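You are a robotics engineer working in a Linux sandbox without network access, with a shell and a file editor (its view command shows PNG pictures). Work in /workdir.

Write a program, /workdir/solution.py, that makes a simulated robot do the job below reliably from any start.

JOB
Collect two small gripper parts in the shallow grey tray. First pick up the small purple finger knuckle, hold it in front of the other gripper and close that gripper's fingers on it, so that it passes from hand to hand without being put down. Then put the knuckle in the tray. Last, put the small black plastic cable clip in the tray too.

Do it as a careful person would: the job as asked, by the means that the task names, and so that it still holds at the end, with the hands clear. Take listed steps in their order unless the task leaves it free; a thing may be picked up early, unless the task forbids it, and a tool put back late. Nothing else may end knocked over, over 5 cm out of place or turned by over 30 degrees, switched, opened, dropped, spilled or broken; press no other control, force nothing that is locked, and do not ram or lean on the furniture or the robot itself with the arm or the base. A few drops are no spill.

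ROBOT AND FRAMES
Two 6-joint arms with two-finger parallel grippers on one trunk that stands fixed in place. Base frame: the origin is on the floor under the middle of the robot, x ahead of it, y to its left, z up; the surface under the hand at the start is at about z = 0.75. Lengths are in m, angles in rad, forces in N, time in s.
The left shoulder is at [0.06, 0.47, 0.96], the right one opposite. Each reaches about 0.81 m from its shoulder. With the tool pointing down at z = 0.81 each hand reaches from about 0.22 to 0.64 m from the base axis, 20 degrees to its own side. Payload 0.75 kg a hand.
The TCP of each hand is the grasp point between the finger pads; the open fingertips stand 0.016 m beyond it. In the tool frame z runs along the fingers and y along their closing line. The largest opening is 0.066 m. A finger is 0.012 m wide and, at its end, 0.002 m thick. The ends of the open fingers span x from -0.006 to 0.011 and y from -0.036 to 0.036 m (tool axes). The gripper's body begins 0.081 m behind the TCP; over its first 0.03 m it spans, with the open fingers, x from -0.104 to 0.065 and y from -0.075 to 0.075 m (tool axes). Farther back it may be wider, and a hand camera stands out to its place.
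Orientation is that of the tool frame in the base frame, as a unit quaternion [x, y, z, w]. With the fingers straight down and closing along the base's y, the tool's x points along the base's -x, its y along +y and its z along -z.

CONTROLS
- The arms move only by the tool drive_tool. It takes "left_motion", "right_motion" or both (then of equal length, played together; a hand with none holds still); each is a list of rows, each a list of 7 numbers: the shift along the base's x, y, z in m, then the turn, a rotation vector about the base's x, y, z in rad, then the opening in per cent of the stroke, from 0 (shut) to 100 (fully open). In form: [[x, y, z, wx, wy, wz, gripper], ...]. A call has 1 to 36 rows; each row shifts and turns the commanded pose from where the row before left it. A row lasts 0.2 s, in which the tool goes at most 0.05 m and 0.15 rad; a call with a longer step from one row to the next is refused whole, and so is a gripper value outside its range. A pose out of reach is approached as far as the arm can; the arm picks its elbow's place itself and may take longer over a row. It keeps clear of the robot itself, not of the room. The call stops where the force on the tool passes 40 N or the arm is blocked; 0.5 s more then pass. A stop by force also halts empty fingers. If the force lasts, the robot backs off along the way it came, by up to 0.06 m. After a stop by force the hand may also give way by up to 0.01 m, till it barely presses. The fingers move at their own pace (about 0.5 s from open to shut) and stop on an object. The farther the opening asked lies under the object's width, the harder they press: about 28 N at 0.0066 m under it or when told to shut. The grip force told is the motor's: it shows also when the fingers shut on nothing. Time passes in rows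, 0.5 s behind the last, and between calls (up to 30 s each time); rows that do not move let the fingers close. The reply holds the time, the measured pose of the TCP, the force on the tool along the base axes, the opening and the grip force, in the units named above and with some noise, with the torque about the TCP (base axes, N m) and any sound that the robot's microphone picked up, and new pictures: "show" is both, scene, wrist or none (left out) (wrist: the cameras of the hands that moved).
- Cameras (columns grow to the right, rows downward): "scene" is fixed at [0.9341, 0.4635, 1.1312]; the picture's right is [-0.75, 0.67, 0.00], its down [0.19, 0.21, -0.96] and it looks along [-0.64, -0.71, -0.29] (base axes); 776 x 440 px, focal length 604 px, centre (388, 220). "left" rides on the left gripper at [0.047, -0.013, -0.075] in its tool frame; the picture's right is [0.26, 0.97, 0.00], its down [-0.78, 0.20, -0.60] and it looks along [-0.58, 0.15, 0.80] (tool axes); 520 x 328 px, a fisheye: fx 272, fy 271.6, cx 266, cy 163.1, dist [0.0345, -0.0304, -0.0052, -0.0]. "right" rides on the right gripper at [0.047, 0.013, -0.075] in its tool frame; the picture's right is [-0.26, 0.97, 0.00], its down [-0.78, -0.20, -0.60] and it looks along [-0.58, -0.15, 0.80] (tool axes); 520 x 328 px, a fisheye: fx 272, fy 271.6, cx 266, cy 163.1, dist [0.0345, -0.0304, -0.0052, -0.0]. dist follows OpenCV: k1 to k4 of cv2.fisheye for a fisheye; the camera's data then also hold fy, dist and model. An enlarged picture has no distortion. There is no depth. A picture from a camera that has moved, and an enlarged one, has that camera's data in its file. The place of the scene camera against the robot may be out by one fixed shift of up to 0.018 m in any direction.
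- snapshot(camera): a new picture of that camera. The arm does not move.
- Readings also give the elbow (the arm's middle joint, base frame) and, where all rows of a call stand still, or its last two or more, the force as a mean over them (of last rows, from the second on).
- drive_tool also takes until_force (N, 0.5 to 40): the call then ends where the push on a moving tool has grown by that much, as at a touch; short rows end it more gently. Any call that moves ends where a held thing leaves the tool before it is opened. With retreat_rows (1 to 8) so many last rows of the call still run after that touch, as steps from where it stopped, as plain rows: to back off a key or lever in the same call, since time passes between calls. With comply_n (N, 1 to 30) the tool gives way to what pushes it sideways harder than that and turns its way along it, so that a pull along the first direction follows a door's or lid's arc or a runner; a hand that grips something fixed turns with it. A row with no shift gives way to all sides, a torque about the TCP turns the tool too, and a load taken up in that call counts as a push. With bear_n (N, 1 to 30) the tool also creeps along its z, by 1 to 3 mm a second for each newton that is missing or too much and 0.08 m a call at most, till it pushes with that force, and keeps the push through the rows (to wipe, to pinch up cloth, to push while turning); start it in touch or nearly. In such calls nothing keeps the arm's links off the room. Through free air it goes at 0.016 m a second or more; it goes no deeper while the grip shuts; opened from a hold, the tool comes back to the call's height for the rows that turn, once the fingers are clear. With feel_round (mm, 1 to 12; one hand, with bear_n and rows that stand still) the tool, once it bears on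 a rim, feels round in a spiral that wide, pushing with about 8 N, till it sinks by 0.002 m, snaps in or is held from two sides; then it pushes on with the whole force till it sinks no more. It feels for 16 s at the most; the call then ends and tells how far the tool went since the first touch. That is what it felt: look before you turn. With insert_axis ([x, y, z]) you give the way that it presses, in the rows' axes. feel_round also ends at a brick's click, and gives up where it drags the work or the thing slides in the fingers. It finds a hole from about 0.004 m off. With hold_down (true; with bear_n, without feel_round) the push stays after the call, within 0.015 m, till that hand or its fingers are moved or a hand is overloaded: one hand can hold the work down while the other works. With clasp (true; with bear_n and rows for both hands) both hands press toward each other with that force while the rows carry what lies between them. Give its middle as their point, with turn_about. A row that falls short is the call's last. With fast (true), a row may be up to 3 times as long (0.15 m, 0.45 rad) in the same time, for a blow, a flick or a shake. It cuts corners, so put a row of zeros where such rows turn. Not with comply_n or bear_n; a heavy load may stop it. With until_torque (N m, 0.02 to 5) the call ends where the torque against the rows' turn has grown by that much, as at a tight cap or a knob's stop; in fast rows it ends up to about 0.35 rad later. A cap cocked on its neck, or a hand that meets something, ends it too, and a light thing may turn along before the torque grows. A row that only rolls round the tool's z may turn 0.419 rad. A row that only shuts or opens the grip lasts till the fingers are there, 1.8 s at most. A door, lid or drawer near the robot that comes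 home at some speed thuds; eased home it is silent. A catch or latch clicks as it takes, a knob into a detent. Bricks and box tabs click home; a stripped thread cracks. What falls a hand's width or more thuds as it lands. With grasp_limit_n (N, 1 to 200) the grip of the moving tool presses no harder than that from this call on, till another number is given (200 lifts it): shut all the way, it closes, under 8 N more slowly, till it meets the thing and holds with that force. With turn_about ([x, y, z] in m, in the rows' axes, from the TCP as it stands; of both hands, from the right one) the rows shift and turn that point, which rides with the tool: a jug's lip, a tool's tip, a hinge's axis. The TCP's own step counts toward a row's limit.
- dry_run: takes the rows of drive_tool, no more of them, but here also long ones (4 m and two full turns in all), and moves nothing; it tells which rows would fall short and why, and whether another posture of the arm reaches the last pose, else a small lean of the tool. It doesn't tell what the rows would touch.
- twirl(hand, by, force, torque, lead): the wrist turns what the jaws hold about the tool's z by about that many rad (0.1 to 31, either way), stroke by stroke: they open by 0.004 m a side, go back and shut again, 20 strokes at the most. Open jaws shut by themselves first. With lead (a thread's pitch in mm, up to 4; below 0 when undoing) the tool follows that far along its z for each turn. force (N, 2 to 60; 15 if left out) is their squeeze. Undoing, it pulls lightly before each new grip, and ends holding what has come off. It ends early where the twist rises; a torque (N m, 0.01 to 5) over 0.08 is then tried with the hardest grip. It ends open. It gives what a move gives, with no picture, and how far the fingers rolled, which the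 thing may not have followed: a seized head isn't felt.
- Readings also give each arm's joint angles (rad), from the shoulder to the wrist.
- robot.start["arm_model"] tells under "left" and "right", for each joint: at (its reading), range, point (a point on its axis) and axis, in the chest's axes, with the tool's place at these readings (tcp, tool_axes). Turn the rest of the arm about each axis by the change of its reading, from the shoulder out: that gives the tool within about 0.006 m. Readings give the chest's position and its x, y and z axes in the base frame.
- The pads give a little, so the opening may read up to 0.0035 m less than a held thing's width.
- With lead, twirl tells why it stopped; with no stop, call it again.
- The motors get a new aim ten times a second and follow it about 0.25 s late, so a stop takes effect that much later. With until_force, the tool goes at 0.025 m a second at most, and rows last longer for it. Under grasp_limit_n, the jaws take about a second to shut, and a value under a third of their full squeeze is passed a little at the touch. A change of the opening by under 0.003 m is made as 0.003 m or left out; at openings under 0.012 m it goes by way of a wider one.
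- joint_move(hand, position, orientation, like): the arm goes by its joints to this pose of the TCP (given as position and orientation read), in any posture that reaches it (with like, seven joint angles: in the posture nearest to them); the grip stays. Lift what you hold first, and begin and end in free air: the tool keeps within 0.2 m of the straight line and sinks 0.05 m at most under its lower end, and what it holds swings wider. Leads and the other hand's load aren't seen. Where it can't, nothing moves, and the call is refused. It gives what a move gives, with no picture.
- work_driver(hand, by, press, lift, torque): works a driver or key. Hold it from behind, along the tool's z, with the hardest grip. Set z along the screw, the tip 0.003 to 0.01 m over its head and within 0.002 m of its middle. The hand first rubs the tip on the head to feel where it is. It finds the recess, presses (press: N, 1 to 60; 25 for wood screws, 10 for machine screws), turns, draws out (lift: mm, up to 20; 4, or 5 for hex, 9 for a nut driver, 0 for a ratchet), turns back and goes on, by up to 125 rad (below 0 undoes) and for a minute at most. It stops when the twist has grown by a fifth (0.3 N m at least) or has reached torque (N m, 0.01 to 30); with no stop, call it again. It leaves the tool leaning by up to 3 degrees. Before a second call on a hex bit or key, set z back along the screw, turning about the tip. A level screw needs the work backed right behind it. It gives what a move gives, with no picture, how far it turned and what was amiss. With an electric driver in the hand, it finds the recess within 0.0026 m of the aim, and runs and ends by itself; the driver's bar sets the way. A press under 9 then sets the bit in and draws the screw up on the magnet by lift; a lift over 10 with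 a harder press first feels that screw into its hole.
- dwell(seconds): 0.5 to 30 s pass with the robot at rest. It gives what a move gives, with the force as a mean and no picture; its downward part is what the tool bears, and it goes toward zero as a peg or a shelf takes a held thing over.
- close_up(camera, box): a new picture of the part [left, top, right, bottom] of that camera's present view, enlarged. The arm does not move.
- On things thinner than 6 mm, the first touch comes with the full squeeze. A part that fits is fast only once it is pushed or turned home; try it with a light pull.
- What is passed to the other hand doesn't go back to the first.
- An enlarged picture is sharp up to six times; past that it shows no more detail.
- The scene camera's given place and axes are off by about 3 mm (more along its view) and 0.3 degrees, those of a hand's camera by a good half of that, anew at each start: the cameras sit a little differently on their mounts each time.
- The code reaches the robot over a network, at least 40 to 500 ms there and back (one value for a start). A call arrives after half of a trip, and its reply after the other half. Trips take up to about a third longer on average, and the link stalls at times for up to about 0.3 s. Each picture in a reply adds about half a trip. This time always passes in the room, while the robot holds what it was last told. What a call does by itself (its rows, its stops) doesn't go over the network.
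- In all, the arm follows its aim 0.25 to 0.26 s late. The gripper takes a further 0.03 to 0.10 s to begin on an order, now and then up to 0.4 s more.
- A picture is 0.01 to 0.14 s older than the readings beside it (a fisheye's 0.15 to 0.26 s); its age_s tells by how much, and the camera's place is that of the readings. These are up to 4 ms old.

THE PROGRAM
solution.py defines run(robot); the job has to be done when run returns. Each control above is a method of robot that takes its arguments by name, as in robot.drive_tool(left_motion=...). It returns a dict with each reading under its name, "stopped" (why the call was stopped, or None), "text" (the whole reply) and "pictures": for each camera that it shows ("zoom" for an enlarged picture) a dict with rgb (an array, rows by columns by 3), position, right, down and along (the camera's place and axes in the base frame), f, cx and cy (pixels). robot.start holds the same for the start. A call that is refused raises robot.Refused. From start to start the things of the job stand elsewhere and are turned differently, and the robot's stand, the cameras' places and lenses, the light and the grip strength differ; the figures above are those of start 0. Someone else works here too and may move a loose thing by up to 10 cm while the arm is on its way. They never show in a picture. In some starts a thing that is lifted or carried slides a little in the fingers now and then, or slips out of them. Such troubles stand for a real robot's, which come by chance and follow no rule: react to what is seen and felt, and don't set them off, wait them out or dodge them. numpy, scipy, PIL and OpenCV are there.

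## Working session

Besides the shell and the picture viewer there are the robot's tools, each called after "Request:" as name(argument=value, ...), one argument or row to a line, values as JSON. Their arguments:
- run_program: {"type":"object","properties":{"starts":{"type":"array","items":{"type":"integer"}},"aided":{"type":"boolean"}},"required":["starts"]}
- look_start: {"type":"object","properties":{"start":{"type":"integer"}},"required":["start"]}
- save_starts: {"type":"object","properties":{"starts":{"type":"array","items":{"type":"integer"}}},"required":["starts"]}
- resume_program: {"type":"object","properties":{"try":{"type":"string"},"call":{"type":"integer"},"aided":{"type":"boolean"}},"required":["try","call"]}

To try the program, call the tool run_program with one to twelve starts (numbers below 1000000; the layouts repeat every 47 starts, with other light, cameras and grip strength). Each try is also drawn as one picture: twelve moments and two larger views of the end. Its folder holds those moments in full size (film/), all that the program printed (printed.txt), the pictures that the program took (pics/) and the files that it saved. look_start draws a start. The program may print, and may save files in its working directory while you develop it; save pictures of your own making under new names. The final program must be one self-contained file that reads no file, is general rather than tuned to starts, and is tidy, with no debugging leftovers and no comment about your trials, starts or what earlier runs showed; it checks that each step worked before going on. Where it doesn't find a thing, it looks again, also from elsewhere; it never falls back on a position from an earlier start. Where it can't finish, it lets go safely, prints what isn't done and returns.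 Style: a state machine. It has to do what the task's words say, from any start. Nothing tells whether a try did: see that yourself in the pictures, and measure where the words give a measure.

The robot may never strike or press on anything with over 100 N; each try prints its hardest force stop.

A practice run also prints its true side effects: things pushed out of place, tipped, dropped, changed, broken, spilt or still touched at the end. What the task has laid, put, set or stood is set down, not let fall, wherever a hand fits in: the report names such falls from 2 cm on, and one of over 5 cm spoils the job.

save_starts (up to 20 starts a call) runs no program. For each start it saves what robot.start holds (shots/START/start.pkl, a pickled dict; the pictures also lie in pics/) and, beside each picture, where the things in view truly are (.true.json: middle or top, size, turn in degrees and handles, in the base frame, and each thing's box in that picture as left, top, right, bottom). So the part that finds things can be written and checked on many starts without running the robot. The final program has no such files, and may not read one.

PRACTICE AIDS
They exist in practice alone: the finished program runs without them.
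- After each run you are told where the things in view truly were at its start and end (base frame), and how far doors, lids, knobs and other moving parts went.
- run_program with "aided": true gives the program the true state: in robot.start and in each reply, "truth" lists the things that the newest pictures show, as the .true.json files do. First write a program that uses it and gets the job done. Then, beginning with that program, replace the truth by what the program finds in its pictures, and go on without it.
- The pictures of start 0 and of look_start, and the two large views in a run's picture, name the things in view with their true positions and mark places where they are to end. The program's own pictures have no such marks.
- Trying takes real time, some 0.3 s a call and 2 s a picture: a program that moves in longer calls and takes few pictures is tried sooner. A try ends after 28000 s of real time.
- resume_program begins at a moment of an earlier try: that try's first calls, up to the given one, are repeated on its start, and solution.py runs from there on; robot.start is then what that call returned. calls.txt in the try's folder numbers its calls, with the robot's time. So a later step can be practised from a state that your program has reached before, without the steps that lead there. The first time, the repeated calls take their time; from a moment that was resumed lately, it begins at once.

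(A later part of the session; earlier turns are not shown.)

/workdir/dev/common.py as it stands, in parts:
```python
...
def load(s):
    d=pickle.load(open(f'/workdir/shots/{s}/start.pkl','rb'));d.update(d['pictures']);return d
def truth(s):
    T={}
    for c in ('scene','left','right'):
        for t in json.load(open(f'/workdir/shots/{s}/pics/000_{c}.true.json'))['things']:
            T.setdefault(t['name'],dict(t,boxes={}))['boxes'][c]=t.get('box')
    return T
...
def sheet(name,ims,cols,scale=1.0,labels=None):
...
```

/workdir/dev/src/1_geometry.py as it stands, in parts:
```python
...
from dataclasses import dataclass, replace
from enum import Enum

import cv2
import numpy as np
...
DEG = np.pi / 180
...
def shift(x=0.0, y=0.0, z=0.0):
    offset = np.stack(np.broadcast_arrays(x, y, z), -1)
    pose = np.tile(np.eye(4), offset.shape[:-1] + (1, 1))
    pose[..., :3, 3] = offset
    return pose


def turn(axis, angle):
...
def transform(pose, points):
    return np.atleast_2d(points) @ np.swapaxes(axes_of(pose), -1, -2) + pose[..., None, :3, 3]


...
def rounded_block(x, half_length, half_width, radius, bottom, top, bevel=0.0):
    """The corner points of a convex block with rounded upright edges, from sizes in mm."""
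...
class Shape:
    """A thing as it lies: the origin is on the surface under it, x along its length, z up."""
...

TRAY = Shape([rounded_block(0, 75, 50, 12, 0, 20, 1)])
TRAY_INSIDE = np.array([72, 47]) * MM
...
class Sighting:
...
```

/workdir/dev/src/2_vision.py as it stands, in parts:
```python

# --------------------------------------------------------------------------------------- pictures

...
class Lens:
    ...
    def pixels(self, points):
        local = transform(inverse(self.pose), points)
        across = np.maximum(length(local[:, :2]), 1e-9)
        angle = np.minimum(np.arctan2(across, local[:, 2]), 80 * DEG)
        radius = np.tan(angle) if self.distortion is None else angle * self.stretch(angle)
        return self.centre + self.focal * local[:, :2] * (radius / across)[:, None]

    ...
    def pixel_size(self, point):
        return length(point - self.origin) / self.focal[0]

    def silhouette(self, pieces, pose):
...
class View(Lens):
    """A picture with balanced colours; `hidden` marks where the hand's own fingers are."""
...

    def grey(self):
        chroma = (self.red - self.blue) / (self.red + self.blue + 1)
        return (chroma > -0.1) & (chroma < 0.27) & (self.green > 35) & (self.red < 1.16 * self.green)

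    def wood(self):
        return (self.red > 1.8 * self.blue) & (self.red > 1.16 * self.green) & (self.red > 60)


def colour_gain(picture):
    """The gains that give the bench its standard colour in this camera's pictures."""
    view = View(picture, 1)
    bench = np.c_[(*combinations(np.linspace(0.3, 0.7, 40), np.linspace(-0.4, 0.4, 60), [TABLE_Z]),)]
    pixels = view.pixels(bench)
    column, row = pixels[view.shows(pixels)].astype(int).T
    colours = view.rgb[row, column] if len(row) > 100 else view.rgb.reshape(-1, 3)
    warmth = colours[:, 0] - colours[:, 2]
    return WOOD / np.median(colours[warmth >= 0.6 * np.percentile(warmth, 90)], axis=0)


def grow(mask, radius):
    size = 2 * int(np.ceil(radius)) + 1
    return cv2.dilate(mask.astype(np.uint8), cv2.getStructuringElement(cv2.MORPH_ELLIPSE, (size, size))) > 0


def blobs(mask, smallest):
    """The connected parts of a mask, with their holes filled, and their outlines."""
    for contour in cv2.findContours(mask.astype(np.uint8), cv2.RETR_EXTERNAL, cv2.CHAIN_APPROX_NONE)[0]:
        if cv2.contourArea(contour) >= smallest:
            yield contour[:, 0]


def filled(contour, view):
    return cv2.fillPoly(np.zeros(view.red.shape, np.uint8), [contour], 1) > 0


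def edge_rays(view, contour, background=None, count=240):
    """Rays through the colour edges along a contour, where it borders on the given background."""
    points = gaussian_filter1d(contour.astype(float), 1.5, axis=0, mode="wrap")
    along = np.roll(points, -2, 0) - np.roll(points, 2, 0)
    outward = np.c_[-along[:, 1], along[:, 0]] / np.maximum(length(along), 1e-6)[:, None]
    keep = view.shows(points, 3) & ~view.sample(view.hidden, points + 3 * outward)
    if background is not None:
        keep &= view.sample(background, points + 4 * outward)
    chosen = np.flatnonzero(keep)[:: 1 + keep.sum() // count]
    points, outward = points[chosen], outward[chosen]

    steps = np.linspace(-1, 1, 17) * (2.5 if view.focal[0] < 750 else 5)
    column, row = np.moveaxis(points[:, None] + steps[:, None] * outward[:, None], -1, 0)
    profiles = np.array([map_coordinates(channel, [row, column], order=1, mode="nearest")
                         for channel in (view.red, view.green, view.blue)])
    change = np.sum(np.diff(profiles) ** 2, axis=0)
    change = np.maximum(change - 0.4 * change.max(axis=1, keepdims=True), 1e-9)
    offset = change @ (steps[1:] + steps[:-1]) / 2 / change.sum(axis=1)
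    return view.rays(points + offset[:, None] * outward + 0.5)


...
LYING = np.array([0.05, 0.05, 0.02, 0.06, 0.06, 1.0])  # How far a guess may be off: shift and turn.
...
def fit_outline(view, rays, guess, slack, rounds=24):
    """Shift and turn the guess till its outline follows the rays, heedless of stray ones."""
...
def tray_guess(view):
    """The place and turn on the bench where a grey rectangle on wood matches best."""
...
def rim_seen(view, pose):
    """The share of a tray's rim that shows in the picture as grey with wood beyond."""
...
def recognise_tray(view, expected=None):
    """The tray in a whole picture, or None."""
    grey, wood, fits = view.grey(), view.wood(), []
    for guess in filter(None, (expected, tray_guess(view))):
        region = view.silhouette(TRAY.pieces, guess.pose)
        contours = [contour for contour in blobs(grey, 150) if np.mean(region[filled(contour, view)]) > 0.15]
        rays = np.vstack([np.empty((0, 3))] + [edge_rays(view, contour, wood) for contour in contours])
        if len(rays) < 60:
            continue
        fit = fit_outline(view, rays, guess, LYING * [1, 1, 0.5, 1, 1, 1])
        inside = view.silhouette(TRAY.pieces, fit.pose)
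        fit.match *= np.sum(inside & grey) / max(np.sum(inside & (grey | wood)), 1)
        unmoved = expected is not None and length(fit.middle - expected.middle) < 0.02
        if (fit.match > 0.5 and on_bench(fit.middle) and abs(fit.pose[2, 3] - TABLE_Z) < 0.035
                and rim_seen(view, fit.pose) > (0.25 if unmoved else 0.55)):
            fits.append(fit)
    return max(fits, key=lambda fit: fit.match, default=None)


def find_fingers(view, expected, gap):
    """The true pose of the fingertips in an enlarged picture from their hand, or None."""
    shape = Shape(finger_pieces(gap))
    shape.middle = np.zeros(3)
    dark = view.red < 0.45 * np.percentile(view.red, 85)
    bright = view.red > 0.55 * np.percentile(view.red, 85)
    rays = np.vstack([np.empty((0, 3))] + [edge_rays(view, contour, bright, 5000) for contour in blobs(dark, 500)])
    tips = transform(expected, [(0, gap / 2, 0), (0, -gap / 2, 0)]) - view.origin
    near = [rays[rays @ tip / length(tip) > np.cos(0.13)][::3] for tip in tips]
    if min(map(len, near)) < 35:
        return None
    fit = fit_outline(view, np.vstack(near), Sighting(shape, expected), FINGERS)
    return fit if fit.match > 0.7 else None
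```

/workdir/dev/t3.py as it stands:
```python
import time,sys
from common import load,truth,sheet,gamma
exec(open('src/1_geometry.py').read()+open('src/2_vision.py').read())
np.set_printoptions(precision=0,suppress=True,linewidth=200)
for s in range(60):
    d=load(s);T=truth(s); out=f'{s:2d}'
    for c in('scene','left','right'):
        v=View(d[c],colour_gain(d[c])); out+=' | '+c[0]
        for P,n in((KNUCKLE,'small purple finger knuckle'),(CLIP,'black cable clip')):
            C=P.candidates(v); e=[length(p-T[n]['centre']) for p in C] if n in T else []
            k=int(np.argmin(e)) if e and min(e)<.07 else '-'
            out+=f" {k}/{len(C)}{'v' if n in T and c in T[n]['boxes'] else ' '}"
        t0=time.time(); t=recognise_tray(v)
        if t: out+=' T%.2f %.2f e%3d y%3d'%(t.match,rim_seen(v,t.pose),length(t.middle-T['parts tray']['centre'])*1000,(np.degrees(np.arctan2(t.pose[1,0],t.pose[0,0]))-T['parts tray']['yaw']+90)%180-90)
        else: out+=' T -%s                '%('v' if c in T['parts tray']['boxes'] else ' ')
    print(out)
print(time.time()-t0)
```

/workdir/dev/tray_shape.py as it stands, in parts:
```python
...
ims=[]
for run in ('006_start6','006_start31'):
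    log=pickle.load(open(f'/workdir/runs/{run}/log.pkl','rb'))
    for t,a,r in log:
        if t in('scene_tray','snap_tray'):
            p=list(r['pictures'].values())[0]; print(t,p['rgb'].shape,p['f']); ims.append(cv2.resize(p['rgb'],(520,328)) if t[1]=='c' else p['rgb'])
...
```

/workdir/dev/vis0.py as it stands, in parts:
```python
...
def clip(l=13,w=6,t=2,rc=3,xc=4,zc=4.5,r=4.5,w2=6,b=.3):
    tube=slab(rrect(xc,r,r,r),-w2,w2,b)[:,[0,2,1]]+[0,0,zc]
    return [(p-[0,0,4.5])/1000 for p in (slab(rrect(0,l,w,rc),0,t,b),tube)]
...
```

```bash
cd /workdir/dev; cat > draw.py <<'E'
def overlay(view, sights=(), rays=None, mask=None, g=.7):
    im=np.ascontiguousarray((255*(np.clip(view.rgb,0,255)/255.)**g).astype(np.uint8))
    if mask is not None: im[mask]=(im[mask]*.7+[0,0,70]).astype(np.uint8)
    for s in sights:
        if s is None: continue
        for P in s.shape.pieces:
            u=view.pixels(transform(s.pose,P))-.5
            if view.distortion is not None:
                W=transform(s.pose,P); i=cv2.convexHull(u.astype(np.float32),returnPoints=False)[:,0]; a=W[i]; b=np.roll(a,-1,0)
                u=view.pixels((a[:,None]+np.linspace(0,1,8)[:,None]*(b-a)[:,None]).reshape(-1,3))-.5
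                cv2.polylines(im,[np.round(u*16).astype(np.int32)],True,(0,255,0),1,cv2.LINE_AA,4)
            else: cv2.polylines(im,[cv2.convexHull(np.round(u*16).astype(np.int32))],True,(0,255,0),1,cv2.LINE_AA,4)
    if rays is not None:
        for u in view.pixels(view.origin+rays): cv2.circle(im,tuple(np.round(u-.5).astype(int)),0,(255,0,0),-1)
    return im
E
cat > t5.py <<'E'
import time,sys,pickle
from common import load,truth,sheet,gamma
exec(open('src/1_geometry.py').read()+open('src/2_vision.py').read()+open('draw.py').read())
from scipy.optimize import minimize
V=[]
def rays_of(v,t):
    region=v.silhouette(TRAY.pieces,t.pose)
    return np.vstack([edge_rays(v,c,v.wood()) for c in blobs(v.grey(),150) if np.mean(region[filled(c,v)])>.15])
for run,s in (('006_start6',6),('006_start31',31)):
    log=pickle.load(open(f'/workdir/runs/{run}/log.pkl','rb'))
    for t,a,r in log:
        if t in('scene_tray','snap_tray'):
            p=list(r['pictures'].values())[0]; v=View(p,colour_gain(load(s)['scene' if t[1]=='c' else 'right']))
            T=[x for x in r['truth'] if x['name']=='parts tray'][0]
            f=recognise_tray(v); e=recognise_tray(v,Sighting(TRAY,shift(*T['centre'][:2],.75)@turn('z',T['yaw']*DEG)))
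            print(t,f and (round(f.match,2),rim_seen(v,f.pose)),e and (round(e.match,2),rim_seen(v,e.pose),np.round((e.middle-T['centre'])*1000)))
            if e: V.append((v,rays_of(v,e),e))
for s in (1,2,5,15,18,29,36):
    d=load(s); v=View(d['right'],colour_gain(d['right'])); e=recognise_tray(v); V.append((v,rays_of(v,e),e))
for r in (5,6,7,8,9,10,12):
  for b in (0.01,.5,1,2):
    sh=Shape([rounded_block(0,75,50,r,0,20,b)])
    print(r,b,np.round([fit_outline(v,ry,Sighting(sh,e.pose),LYING).match for v,ry,e in V],2))
ims=[cv2.resize(overlay(v,[e],ry),(520,328)) for v,ry,e in V[:5]]
for s in (11,40,53,30):
    d=load(s); v=View(d['scene'],colour_gain(d['scene'])); ims.append(cv2.resize(overlay(v,[tray_guess(v)],mask=v.grey()),(520,328)))
sheet('z.png',ims,3)
E
python t5.py
```

```text
scene_tray (np.float64(0.87), np.float64(1.0)) (np.float64(0.87), np.float64(1.0), array([ 36., -34., -22.]))
snap_tray (np.float64(0.76), np.float64(0.8055555555555556)) (np.float64(0.76), np.float64(0.8055555555555556), array([  7.,  -0., -14.]))
snap_tray None (np.float64(0.79), np.float64(0.2777777777777778), array([-6., -6.,  4.]))
snap_tray (np.float64(0.85), np.float64(0.6527777777777778)) (np.float64(0.85), np.float64(0.6527777777777778), array([ 1., -8., -9.]))
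scene_tray (np.float64(0.64), np.float64(0.7916666666666666)) (np.float64(0.64), np.float64(0.7916666666666666), array([-16.,  -1., -17.]))
snap_tray (np.float64(0.93), np.float64(0.7083333333333334)) (np.float64(0.93), np.float64(0.7083333333333334), array([ 4.,  7., -0.]))
snap_tray None (np.float64(0.86), np.float64(0.4444444444444444), array([-2.,  6.,  2.]))
snap_tray (np.float64(0.94), np.float64(0.7777777777777778)) (np.float64(0.94), np.float64(0.7777777777777778), array([-1.,  6., -0.]))
5 0.01 [0.96 0.8  0.86 0.8  0.7  0.93 0.83 0.9  0.95 0.97 0.98 0.95 0.96 0.96
 0.96]
5 0.5 [0.97 0.81 0.86 0.8  0.7  0.93 0.83 0.9  0.95 0.97 0.98 0.95 0.96 0.96
 0.96]
5 1 [0.97 0.82 0.86 0.8  0.71 0.94 0.83 0.9  0.95 0.97 0.98 0.95 0.96 0.97
 0.96]
5 2 [0.96 0.84 0.86 0.81 0.72 0.94 0.83 0.9  0.96 0.97 0.98 0.95 0.96 0.97
 0.97]
6 0.01 [0.97 0.8  0.86 0.81 0.7  0.93 0.83 0.91 0.95 0.97 0.98 0.95 0.96 0.96
 0.96]
6 0.5 [0.97 0.81 0.86 0.81 0.7  0.94 0.83 0.91 0.95 0.97 0.98 0.95 0.96 0.96
 0.96]
6 1 [0.97 0.81 0.86 0.81 0.71 0.94 0.83 0.91 0.95 0.97 0.98 0.95 0.97 0.97
 0.96]
6 2 [0.96 0.83 0.86 0.81 0.72 0.94 0.84 0.91 0.96 0.97 0.98 0.95 0.97 0.97
 0.97]
7 0.01 [0.97 0.79 0.86 0.81 0.7  0.94 0.83 0.91 0.95 0.96 0.98 0.95 0.96 0.95
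 0.96]
7 0.5 [0.97 0.8  0.86 0.81 0.7  0.94 0.84 0.91 0.95 0.97 0.98 0.95 0.96 0.96
 0.96]
7 1 [0.96 0.81 0.86 0.81 0.71 0.94 0.84 0.91 0.95 0.97 0.98 0.95 0.97 0.96
 0.96]
7 2 [0.96 0.83 0.86 0.81 0.72 0.94 0.84 0.92 0.96 0.97 0.98 0.95 0.97 0.97
 0.97]
8 0.01 [0.97 0.79 0.86 0.83 0.69 0.94 0.84 0.92 0.95 0.96 0.97 0.95 0.96 0.95
 0.96]
8 0.5 [0.96 0.8  0.86 0.83 0.7  0.94 0.84 0.92 0.95 0.96 0.98 0.95 0.96 0.95
 0.96]
8 1 [0.96 0.81 0.86 0.83 0.7  0.94 0.85 0.92 0.95 0.97 0.98 0.95 0.96 0.96
 0.96]
8 2 [0.95 0.82 0.86 0.83 0.71 0.94 0.85 0.92 0.95 0.97 0.98 0.96 0.97 0.97
 0.97]
9 0.01 [0.96 0.78 0.85 0.85 0.69 0.94 0.85 0.93 0.95 0.96 0.97 0.95 0.96 0.94
 0.96]
9 0.5 [0.96 0.79 0.86 0.85 0.69 0.94 0.85 0.93 0.95 0.96 0.97 0.95 0.96 0.95
 0.96]
9 1 [0.96 0.8  0.87 0.85 0.7  0.94 0.85 0.93 0.95 0.96 0.98 0.95 0.96 0.95
 0.96]
9 2 [0.95 0.82 0.89 0.85 0.7  0.94 0.85 0.93 0.95 0.97 0.98 0.96 0.97 0.96
 0.96]
10 0.01 [0.96 0.78 0.9  0.86 0.68 0.94 0.85 0.94 0.95 0.96 0.97 0.94 0.96 0.93
 0.95]
10 0.5 [0.95 0.78 0.9  0.87 0.68 0.94 0.85 0.94 0.95 0.96 0.97 0.95 0.96 0.94
 0.96]
10 1 [0.95 0.79 0.91 0.87 0.69 0.94 0.85 0.94 0.95 0.96 0.97 0.95 0.96 0.95
 0.96]
10 2 [0.94 0.81 0.92 0.87 0.69 0.94 0.85 0.94 0.95 0.96 0.97 0.96 0.96 0.96
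 0.96]
12 0.01 [0.94 0.76 0.93 0.87 0.66 0.93 0.84 0.94 0.94 0.95 0.95 0.94 0.95 0.92
 0.94]
12 0.5 [0.94 0.77 0.93 0.87 0.67 0.93 0.84 0.94 0.94 0.95 0.95 0.94 0.95 0.92
 0.95]
12 1 [0.93 0.78 0.93 0.87 0.67 0.93 0.85 0.94 0.94 0.95 0.96 0.94 0.95 0.93
 0.95]
12 2 [0.93 0.79 0.94 0.87 0.67 0.93 0.84 0.94 0.95 0.96 0.96 0.95 0.96 0.94
 0.95]
```

View /workdir/view/z.png

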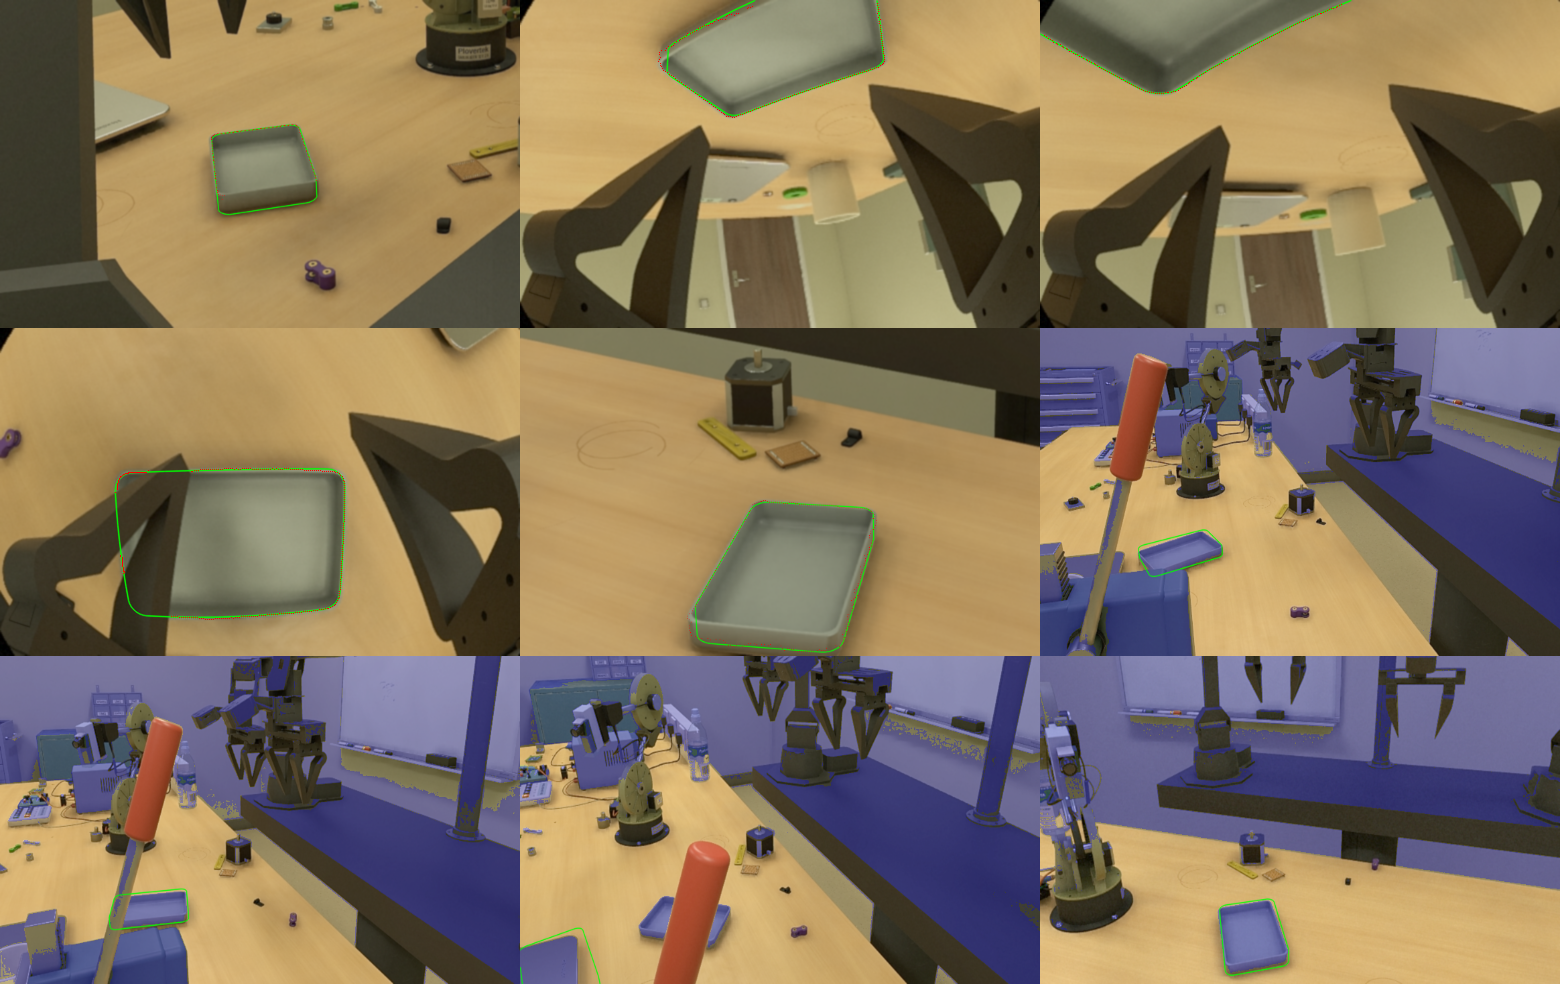

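```bash
cd /workdir/dev; cat > t6.py <<'E'
import time,sys,pickle
from common import load,truth,sheet,gamma
exec(open('src/1_geometry.py').read()+open('src/2_vision.py').read()+open('draw.py').read())
ims=[]
def idx(v):
    w=(v.red-v.blue)/(v.red+v.blue+1)+2*(v.red-v.green)/(v.red+v.green+1)
    q=np.clip((w*10).astype(int),0,9)
    pal=np.array([[0,0,80],[0,0,200],[0,120,255],[0,220,220],[0,200,0],[255,255,0],[255,140,0],[220,0,0],[140,0,60],[255,0,255]],np.uint8)
    return pal[q]
for run,s in (('006_start6',6),('006_start31',31)):
    log=pickle.load(open(f'/workdir/runs/{run}/log.pkl','rb'));k=0
    for t,a,r in log:
        if t in('scene_tray','snap_tray') and k<2:
            p=list(r['pictures'].values())[0]; v=View(p,colour_gain(load(s)['scene' if t[1]=='c' else 'right'])); k+=1
            ims.append(cv2.resize(idx(v),(400,260),interpolation=0))
for s in (2,9,10,20,27,34,39,44,45,54,3,7):
    d=load(s); v=View(d['scene'],colour_gain(d['scene'])); u=v.pixels(truth(s)['parts tray']['centre'])[0]
    x0=int(np.clip(u[0]-100,0,576)); y0=int(np.clip(u[1]-65,0,310)); ims.append(cv2.resize(idx(v)[y0:y0+130,x0:x0+200],(400,260),interpolation=0))
sheet('z.png',ims,4)
E
python t6.py
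```

```text
(no output)
```

View /workdir/view/z.png

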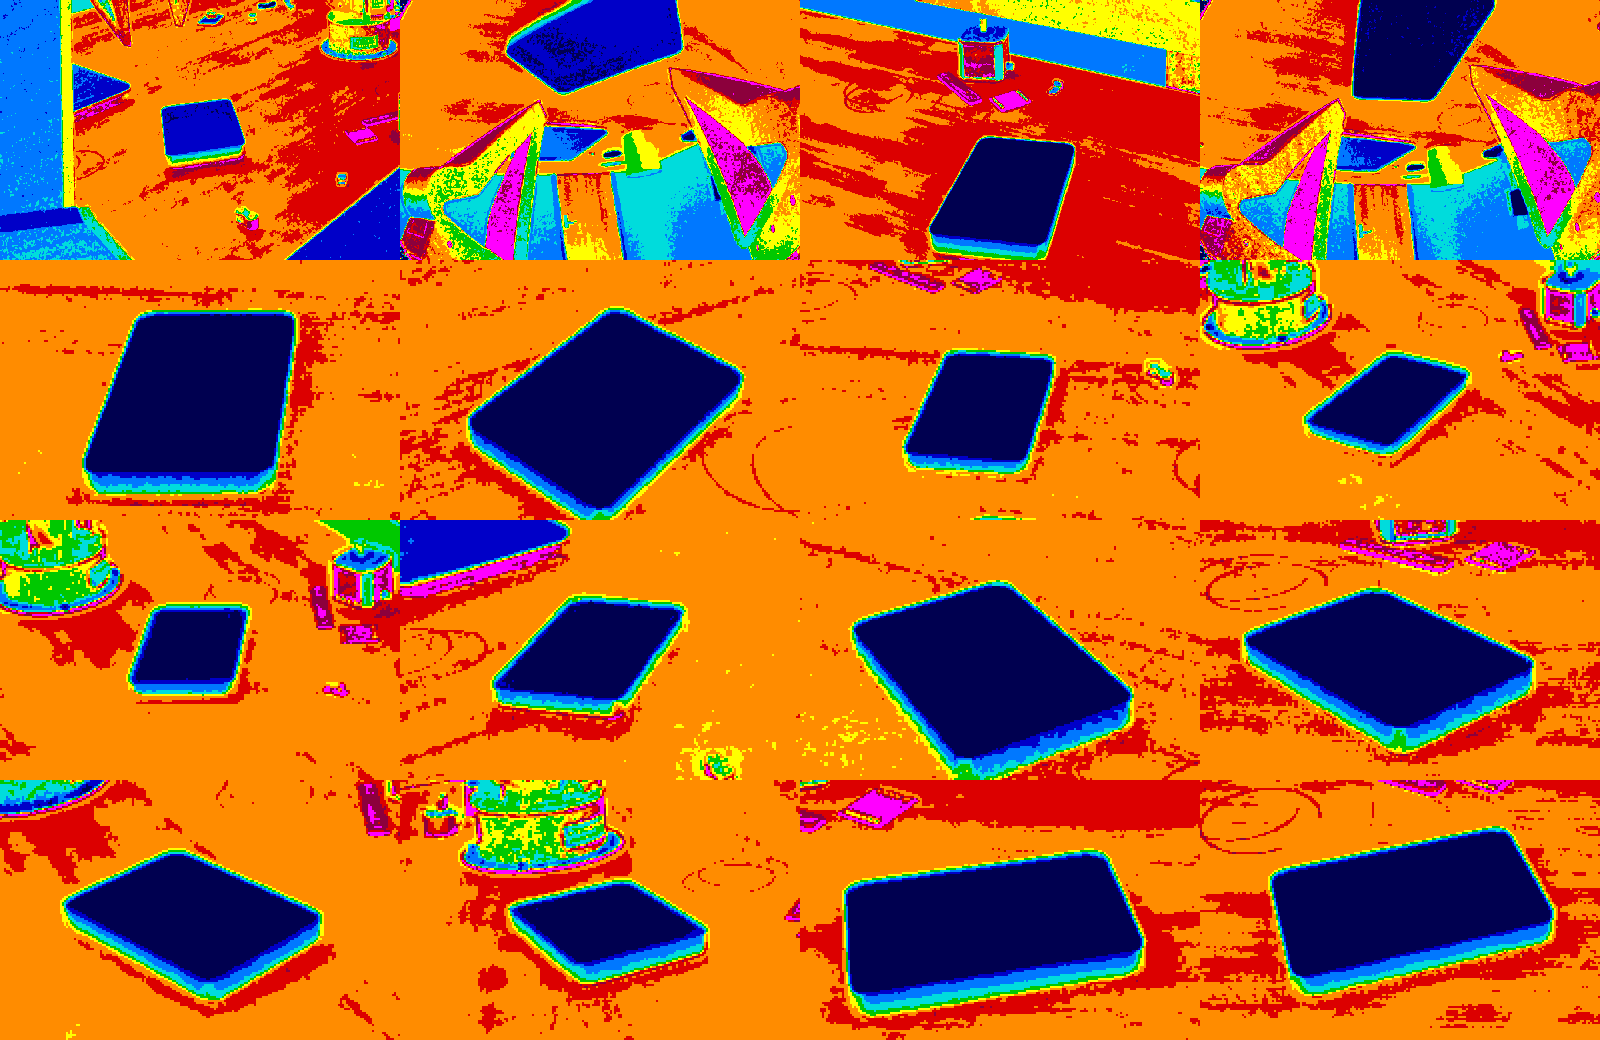

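```bash
cd /workdir/dev; python - <<'E'
p='src/2_vision.py'; s=open(p).read()
a=s.index('    def grey(self):'); b=s.index('def colour_gain')
s=s[:a]+'''    @cached_property
    def brownness(self):
        """About 0.1 inside the tray, 0.3 on its outer walls and 0.7 on wood, in light or shade."""
        return ((self.red - self.blue) / (self.red + self.blue + 1)
                + 2 * (self.red - self.green) / (self.red + self.green + 1))

    def grey(self, limit=0.3):
        return (self.brownness > -0.2) & (self.brownness < limit) & (self.green > 35)

    def wood(self):
        return (self.brownness > 0.55) & (self.red > 60)


'''+s[b:]
s=s.replace('''def edge_rays(view, contour, background=None, count=240):
    """Rays through the colour edges along a contour, where it borders on the given background."""''','''def edge_rays(view, contour, background=None, channels=None, count=240):
    """Rays through the edges along a contour, where it borders on the given background."""''')
s=s.replace("for channel in (view.red, view.green, view.blue)])","for channel in channels or (view.red, view.green, view.blue)])")
s=s.replace("edge_rays(view, contour, bright, 5000)","edge_rays(view, contour, bright, count=5000)")
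s=s.replace('''        contours = [contour for contour in blobs(grey, 150) if np.mean(region[filled(contour, view)]) > 0.15]
        rays = np.vstack([np.empty((0, 3))] + [edge_rays(view, contour, wood) for contour in contours])
''','''        near = view.grey(0.5) & grow(region, 0.03 / view.pixel_size(guess.middle))
        rays = np.vstack([np.empty((0, 3))] + [
            edge_rays(view, contour, wood, [np.clip(view.brownness, 0.25, 0.7)])
            for contour in blobs(near, 150) if np.any(region & grey & filled(contour, view))])
''')
open(p,'w').write(s)
p='src/1_geometry.py'; s=open(p).read()
s=s.replace("from enum import Enum\n","from enum import Enum\nfrom functools import cached_property\n").replace("rounded_block(0, 75, 50, 12, 0, 20, 1)","rounded_block(0, 75, 50, 8, 0, 20, 1)")
open(p,'w').write(s)
s=open('t5.py').read()
s=s.replace("edge_rays(v,c,v.wood()) for c in blobs(v.grey(),150)","edge_rays(v,c,v.wood(),[np.clip(v.brownness,.25,.7)]) for c in blobs(v.grey(.5)&grow(region,10),150)").replace("for r in (5,6,7,8,9,10,12):","for r in (6,8,10,12):").replace("(0.01,.5,1,2)","(1,2)").replace("mask=v.grey()","mask=v.grey(.5)")
open('t5.py','w').write("import numpy as np; np.set_printoptions(linewidth=200,legacy='1.25')\n"+s)
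E
python t5.py; python t3.py | cut -c1-200 | awk '{print}' | sed 's/[0-9-]\/[0-9]*[v ] //g'
```

```text
scene_tray (0.94, 1.0) (0.94, 1.0, array([ 12., -12.,  -7.]))
snap_tray (0.92, 0.7777777777777778) (0.92, 0.7777777777777778, array([  3.,  -4., -10.]))
snap_tray None (0.78, 0.2777777777777778, array([-8., -6.,  6.]))
snap_tray (0.95, 0.6527777777777778) (0.95, 0.6527777777777778, array([ 2., -8., -5.]))
scene_tray (0.9, 0.7777777777777778) (0.9, 0.7777777777777778, array([ -5.,   5., -11.]))
snap_tray (0.99, 0.7083333333333334) (0.99, 0.7083333333333334, array([1., 5., 3.]))
snap_tray None (0.9, 0.4583333333333333, array([-1.,  6.,  2.]))
snap_tray (0.96, 0.75) (0.96, 0.75, array([-1.,  6.,  3.]))
6 1 [0.94 0.93 0.92 0.93 0.89 0.98 0.93 0.95 0.95 0.96 0.96 0.95 0.96 0.94 0.96]
6 2 [0.95 0.94 0.91 0.93 0.9  0.98 0.94 0.95 0.95 0.96 0.96 0.96 0.97 0.95 0.96]
8 1 [0.95 0.93 0.96 0.95 0.91 0.98 0.95 0.96 0.96 0.96 0.97 0.95 0.97 0.94 0.96]
8 2 [0.95 0.95 0.96 0.95 0.91 0.99 0.96 0.96 0.96 0.96 0.97 0.96 0.97 0.95 0.96]
10 1 [0.96 0.92 0.97 0.98 0.92 0.99 0.97 0.99 0.96 0.96 0.97 0.95 0.97 0.94 0.97]
10 2 [0.95 0.94 0.97 0.98 0.91 0.99 0.96 0.99 0.96 0.97 0.97 0.96 0.98 0.95 0.97]
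12 1 [0.95 0.89 0.96 0.96 0.89 0.99 0.94 0.98 0.96 0.97 0.97 0.95 0.97 0.93 0.97]
12 2 [0.95 0.92 0.96 0.96 0.9  0.99 0.93 0.98 0.97 0.97 0.98 0.96 0.98 0.94 0.97]
 0 | s T0.95 0.99 e 24 y  0 | l T -v                 | r T0.95 0.56 e  9 y  2
 1 | s T0.80 0.81 e 10 y  0 | l T -v                 | r T0.94 0.85 e 11 y -1
 2 | s T0.95 1.00 e 15 y  0 | l T -v                 | r T0.95 0.97 e 13 y  0
 3 | s T0.93 0.97 e 13 y  0 | l T0.93 0.57 e 17 y -1 | r T -v                
 4 | s T0.95 0.99 e 23 y  0 | l T -v                 | r T0.93 0.56 e 27 y  1
 5 | s T0.94 0.99 e 16 y  0 | l T -v                 | r T0.96 0.99 e  2 y  0
 6 | s T0.90 0.83 e 20 y -1 | l T -v                 | r T -v                
 7 | s T0.95 0.99 e 12 y  0 | l T -v                 | r T0.97 0.75 e 13 y -3
 8 | s T0.95 0.99 e 26 y  0 | l T0.81 0.57 e305 y-21 | r T0.93 0.60 e 10 y  0
 9 | s T0.95 1.00 e 14 y  0 | l T -v                 | r T -v                
10 | s T0.94 0.99 e 21 y  0 | l T -v                 | r T0.94 0.79 e 13 y  4
11 | s T0.76 0.65 e 11 y -1 | l T -v                 | r T -v                
12 | s T0.93 0.99 e 15 y  0 | l T -v                 | r T0.97 0.61 e 26 y  2
13 | s T0.95 1.00 e  9 y  0 | l T0.83 0.65 e420 y-79 | r T -v                
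14 | s T0.95 1.00 e 15 y  0 | l T0.80 0.79 e432 y 48 | r T -v                
15 | s T0.93 0.92 e 26 y  0 | l T0.75 0.58 e482 y 60 | r T0.95 0.93 e 26 y  1
16 | s T0.94 0.94 e 38 y  0 | l T -v                 | r T -v                
17 | s T0.94 0.99 e 26 y  0 | l T -v                 | r T0.93 0.58 e 24 y  2
18 | s T0.94 1.00 e 20 y  0 | l T -v                 | r T0.95 0.99 e 17 y  0
19 | s T0.94 0.76 e 15 y  0 | l T0.56 0.61 e181 y-85 | r T -v                
20 | s T0.90 0.71 e 17 y  0 | l T -v                 | r T0.96 0.65 e 16 y  5
21 | s T0.89 0.92 e 21 y -1 | l T0.71 0.67 e149 y -8 | r T -v                
22 | s T0.93 0.96 e 12 y  0 | l T -v                 | r T -v                
23 | s T0.94 1.00 e 18 y  0 | l T -v                 | r T0.95 0.60 e 23 y  1
24 | s T0.95 0.99 e 16 y  0 | l T -v                 | r T -v                
25 | s T0.94 0.97 e 14 y  0 | l T0.90 0.56 e515 y-83 | r T -v                
26 | s T0.95 0.97 e 21 y  0 | l T -v                 | r T0.95 0.85 e 26 y -4
27 | s T0.90 0.99 e 28 y  0 | l T -v                 | r T0.95 0.93 e 26 y  2
28 | s T0.94 0.72 e 21 y  0 | l T -v                 | r T0.97 0.88 e 12 y  1
29 | s T0.93 0.71 e 29 y  0 | l T -v                 | r T0.94 0.99 e 41 y  0
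30 | s T0.94 1.00 e  8 y  0 | l T -v                 | r T0.95 0.97 e 19 y  0
31 | s T0.95 0.76 e 11 y  0 | l T -v                 | r T -v                
32 | s T0.92 0.79 e 15 y -1 | l T -v                 | r T0.95 0.88 e 21 y  1
33 | s T0.91 0.96 e 15 y  0 | l T -v                 | r T -v                
34 | s T0.87 0.93 e 36 y  0 | l T0.95 0.58 e  5 y  1 | r T -v                
35 | s T0.93 0.97 e 16 y  0 | l T -v                 | r T0.94 0.60 e 21 y  3
36 | s T0.94 1.00 e 15 y  0 | l T -v                 | r T0.94 1.00 e 16 y -3
37 | s T0.94 0.96 e 13 y  1 | l T -v                 | r T0.93 0.61 e  9 y  0
38 | s T0.90 0.72 e 15 y -1 | l T -v                 | r T0.97 0.90 e 16 y  1
39 | s T0.92 0.89 e 23 y  0 | l T -v                 | r T -v                
40 | s T -v                 | l T -v                 | r T0.95 0.85 e  7 y  0
41 | s T0.93 0.99 e 18 y  0 | l T -v                 | r T0.95 0.61 e 18 y -2
42 | s T0.94 0.93 e 14 y  0 | l T0.97 0.81 e  6 y  0 | r T -v                
43 | s T0.95 0.99 e 16 y  0 | l T -v                 | r T0.94 0.99 e 25 y  1
44 | s T0.95 0.99 e 24 y  0 | l T -v                 | r T0.95 0.97 e 21 y -3
45 | s T0.95 0.99 e 20 y  0 | l T0.72 0.58 e230 y-16 | r T0.95 0.67 e 13 y -5
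46 | s T0.92 0.97 e 27 y  0 | l T -v                 | r T0.93 0.62 e 37 y  0
47 | s T0.94 1.00 e 10 y  0 | l T -v                 | r T -v                
48 | s T0.96 0.82 e 27 y  0 | l T -v                 | r T0.94 0.85 e 12 y  0
49 | s T0.94 1.00 e  7 y  0 | l T -v                 | r T0.94 0.99 e 13 y  0
50 | s T0.94 1.00 e 10 y  0 | l T -v                 | r T0.94 0.79 e 14 y  0
51 | s T0.95 0.94 e 25 y  0 | l T -v                 | r T0.96 0.68 e 22 y  1
52 | s T0.93 0.99 e  7 y  0 | l T -v                 | r T0.95 0.71 e  9 y  0
53 | s T -v                 | l T -v                 | r T -v                
54 | s T0.92 0.79 e 30 y  0 | l T0.82 0.60 e340 y-13 | r T0.97 0.85 e 10 y -4
55 | s T0.95 0.99 e 17 y  0 | l T -v                 | r T -v                
56 | s T0.95 0.99 e 11 y  0 | l T -v                 | r T -v                
57 | s T0.94 0.99 e 23 y  0 | l T -v                 | r T0.95 0.97 e 14 y  4
58 | s T0.93 0.72 e 31 y  0 | l T -v                 | r T0.93 0.94 e 63 y -5
59 | s T0.92 0.96 e 25 y  0 | l T -v                 | r T0.96 0.68 e 26 y  1
0.05497312545776367
```

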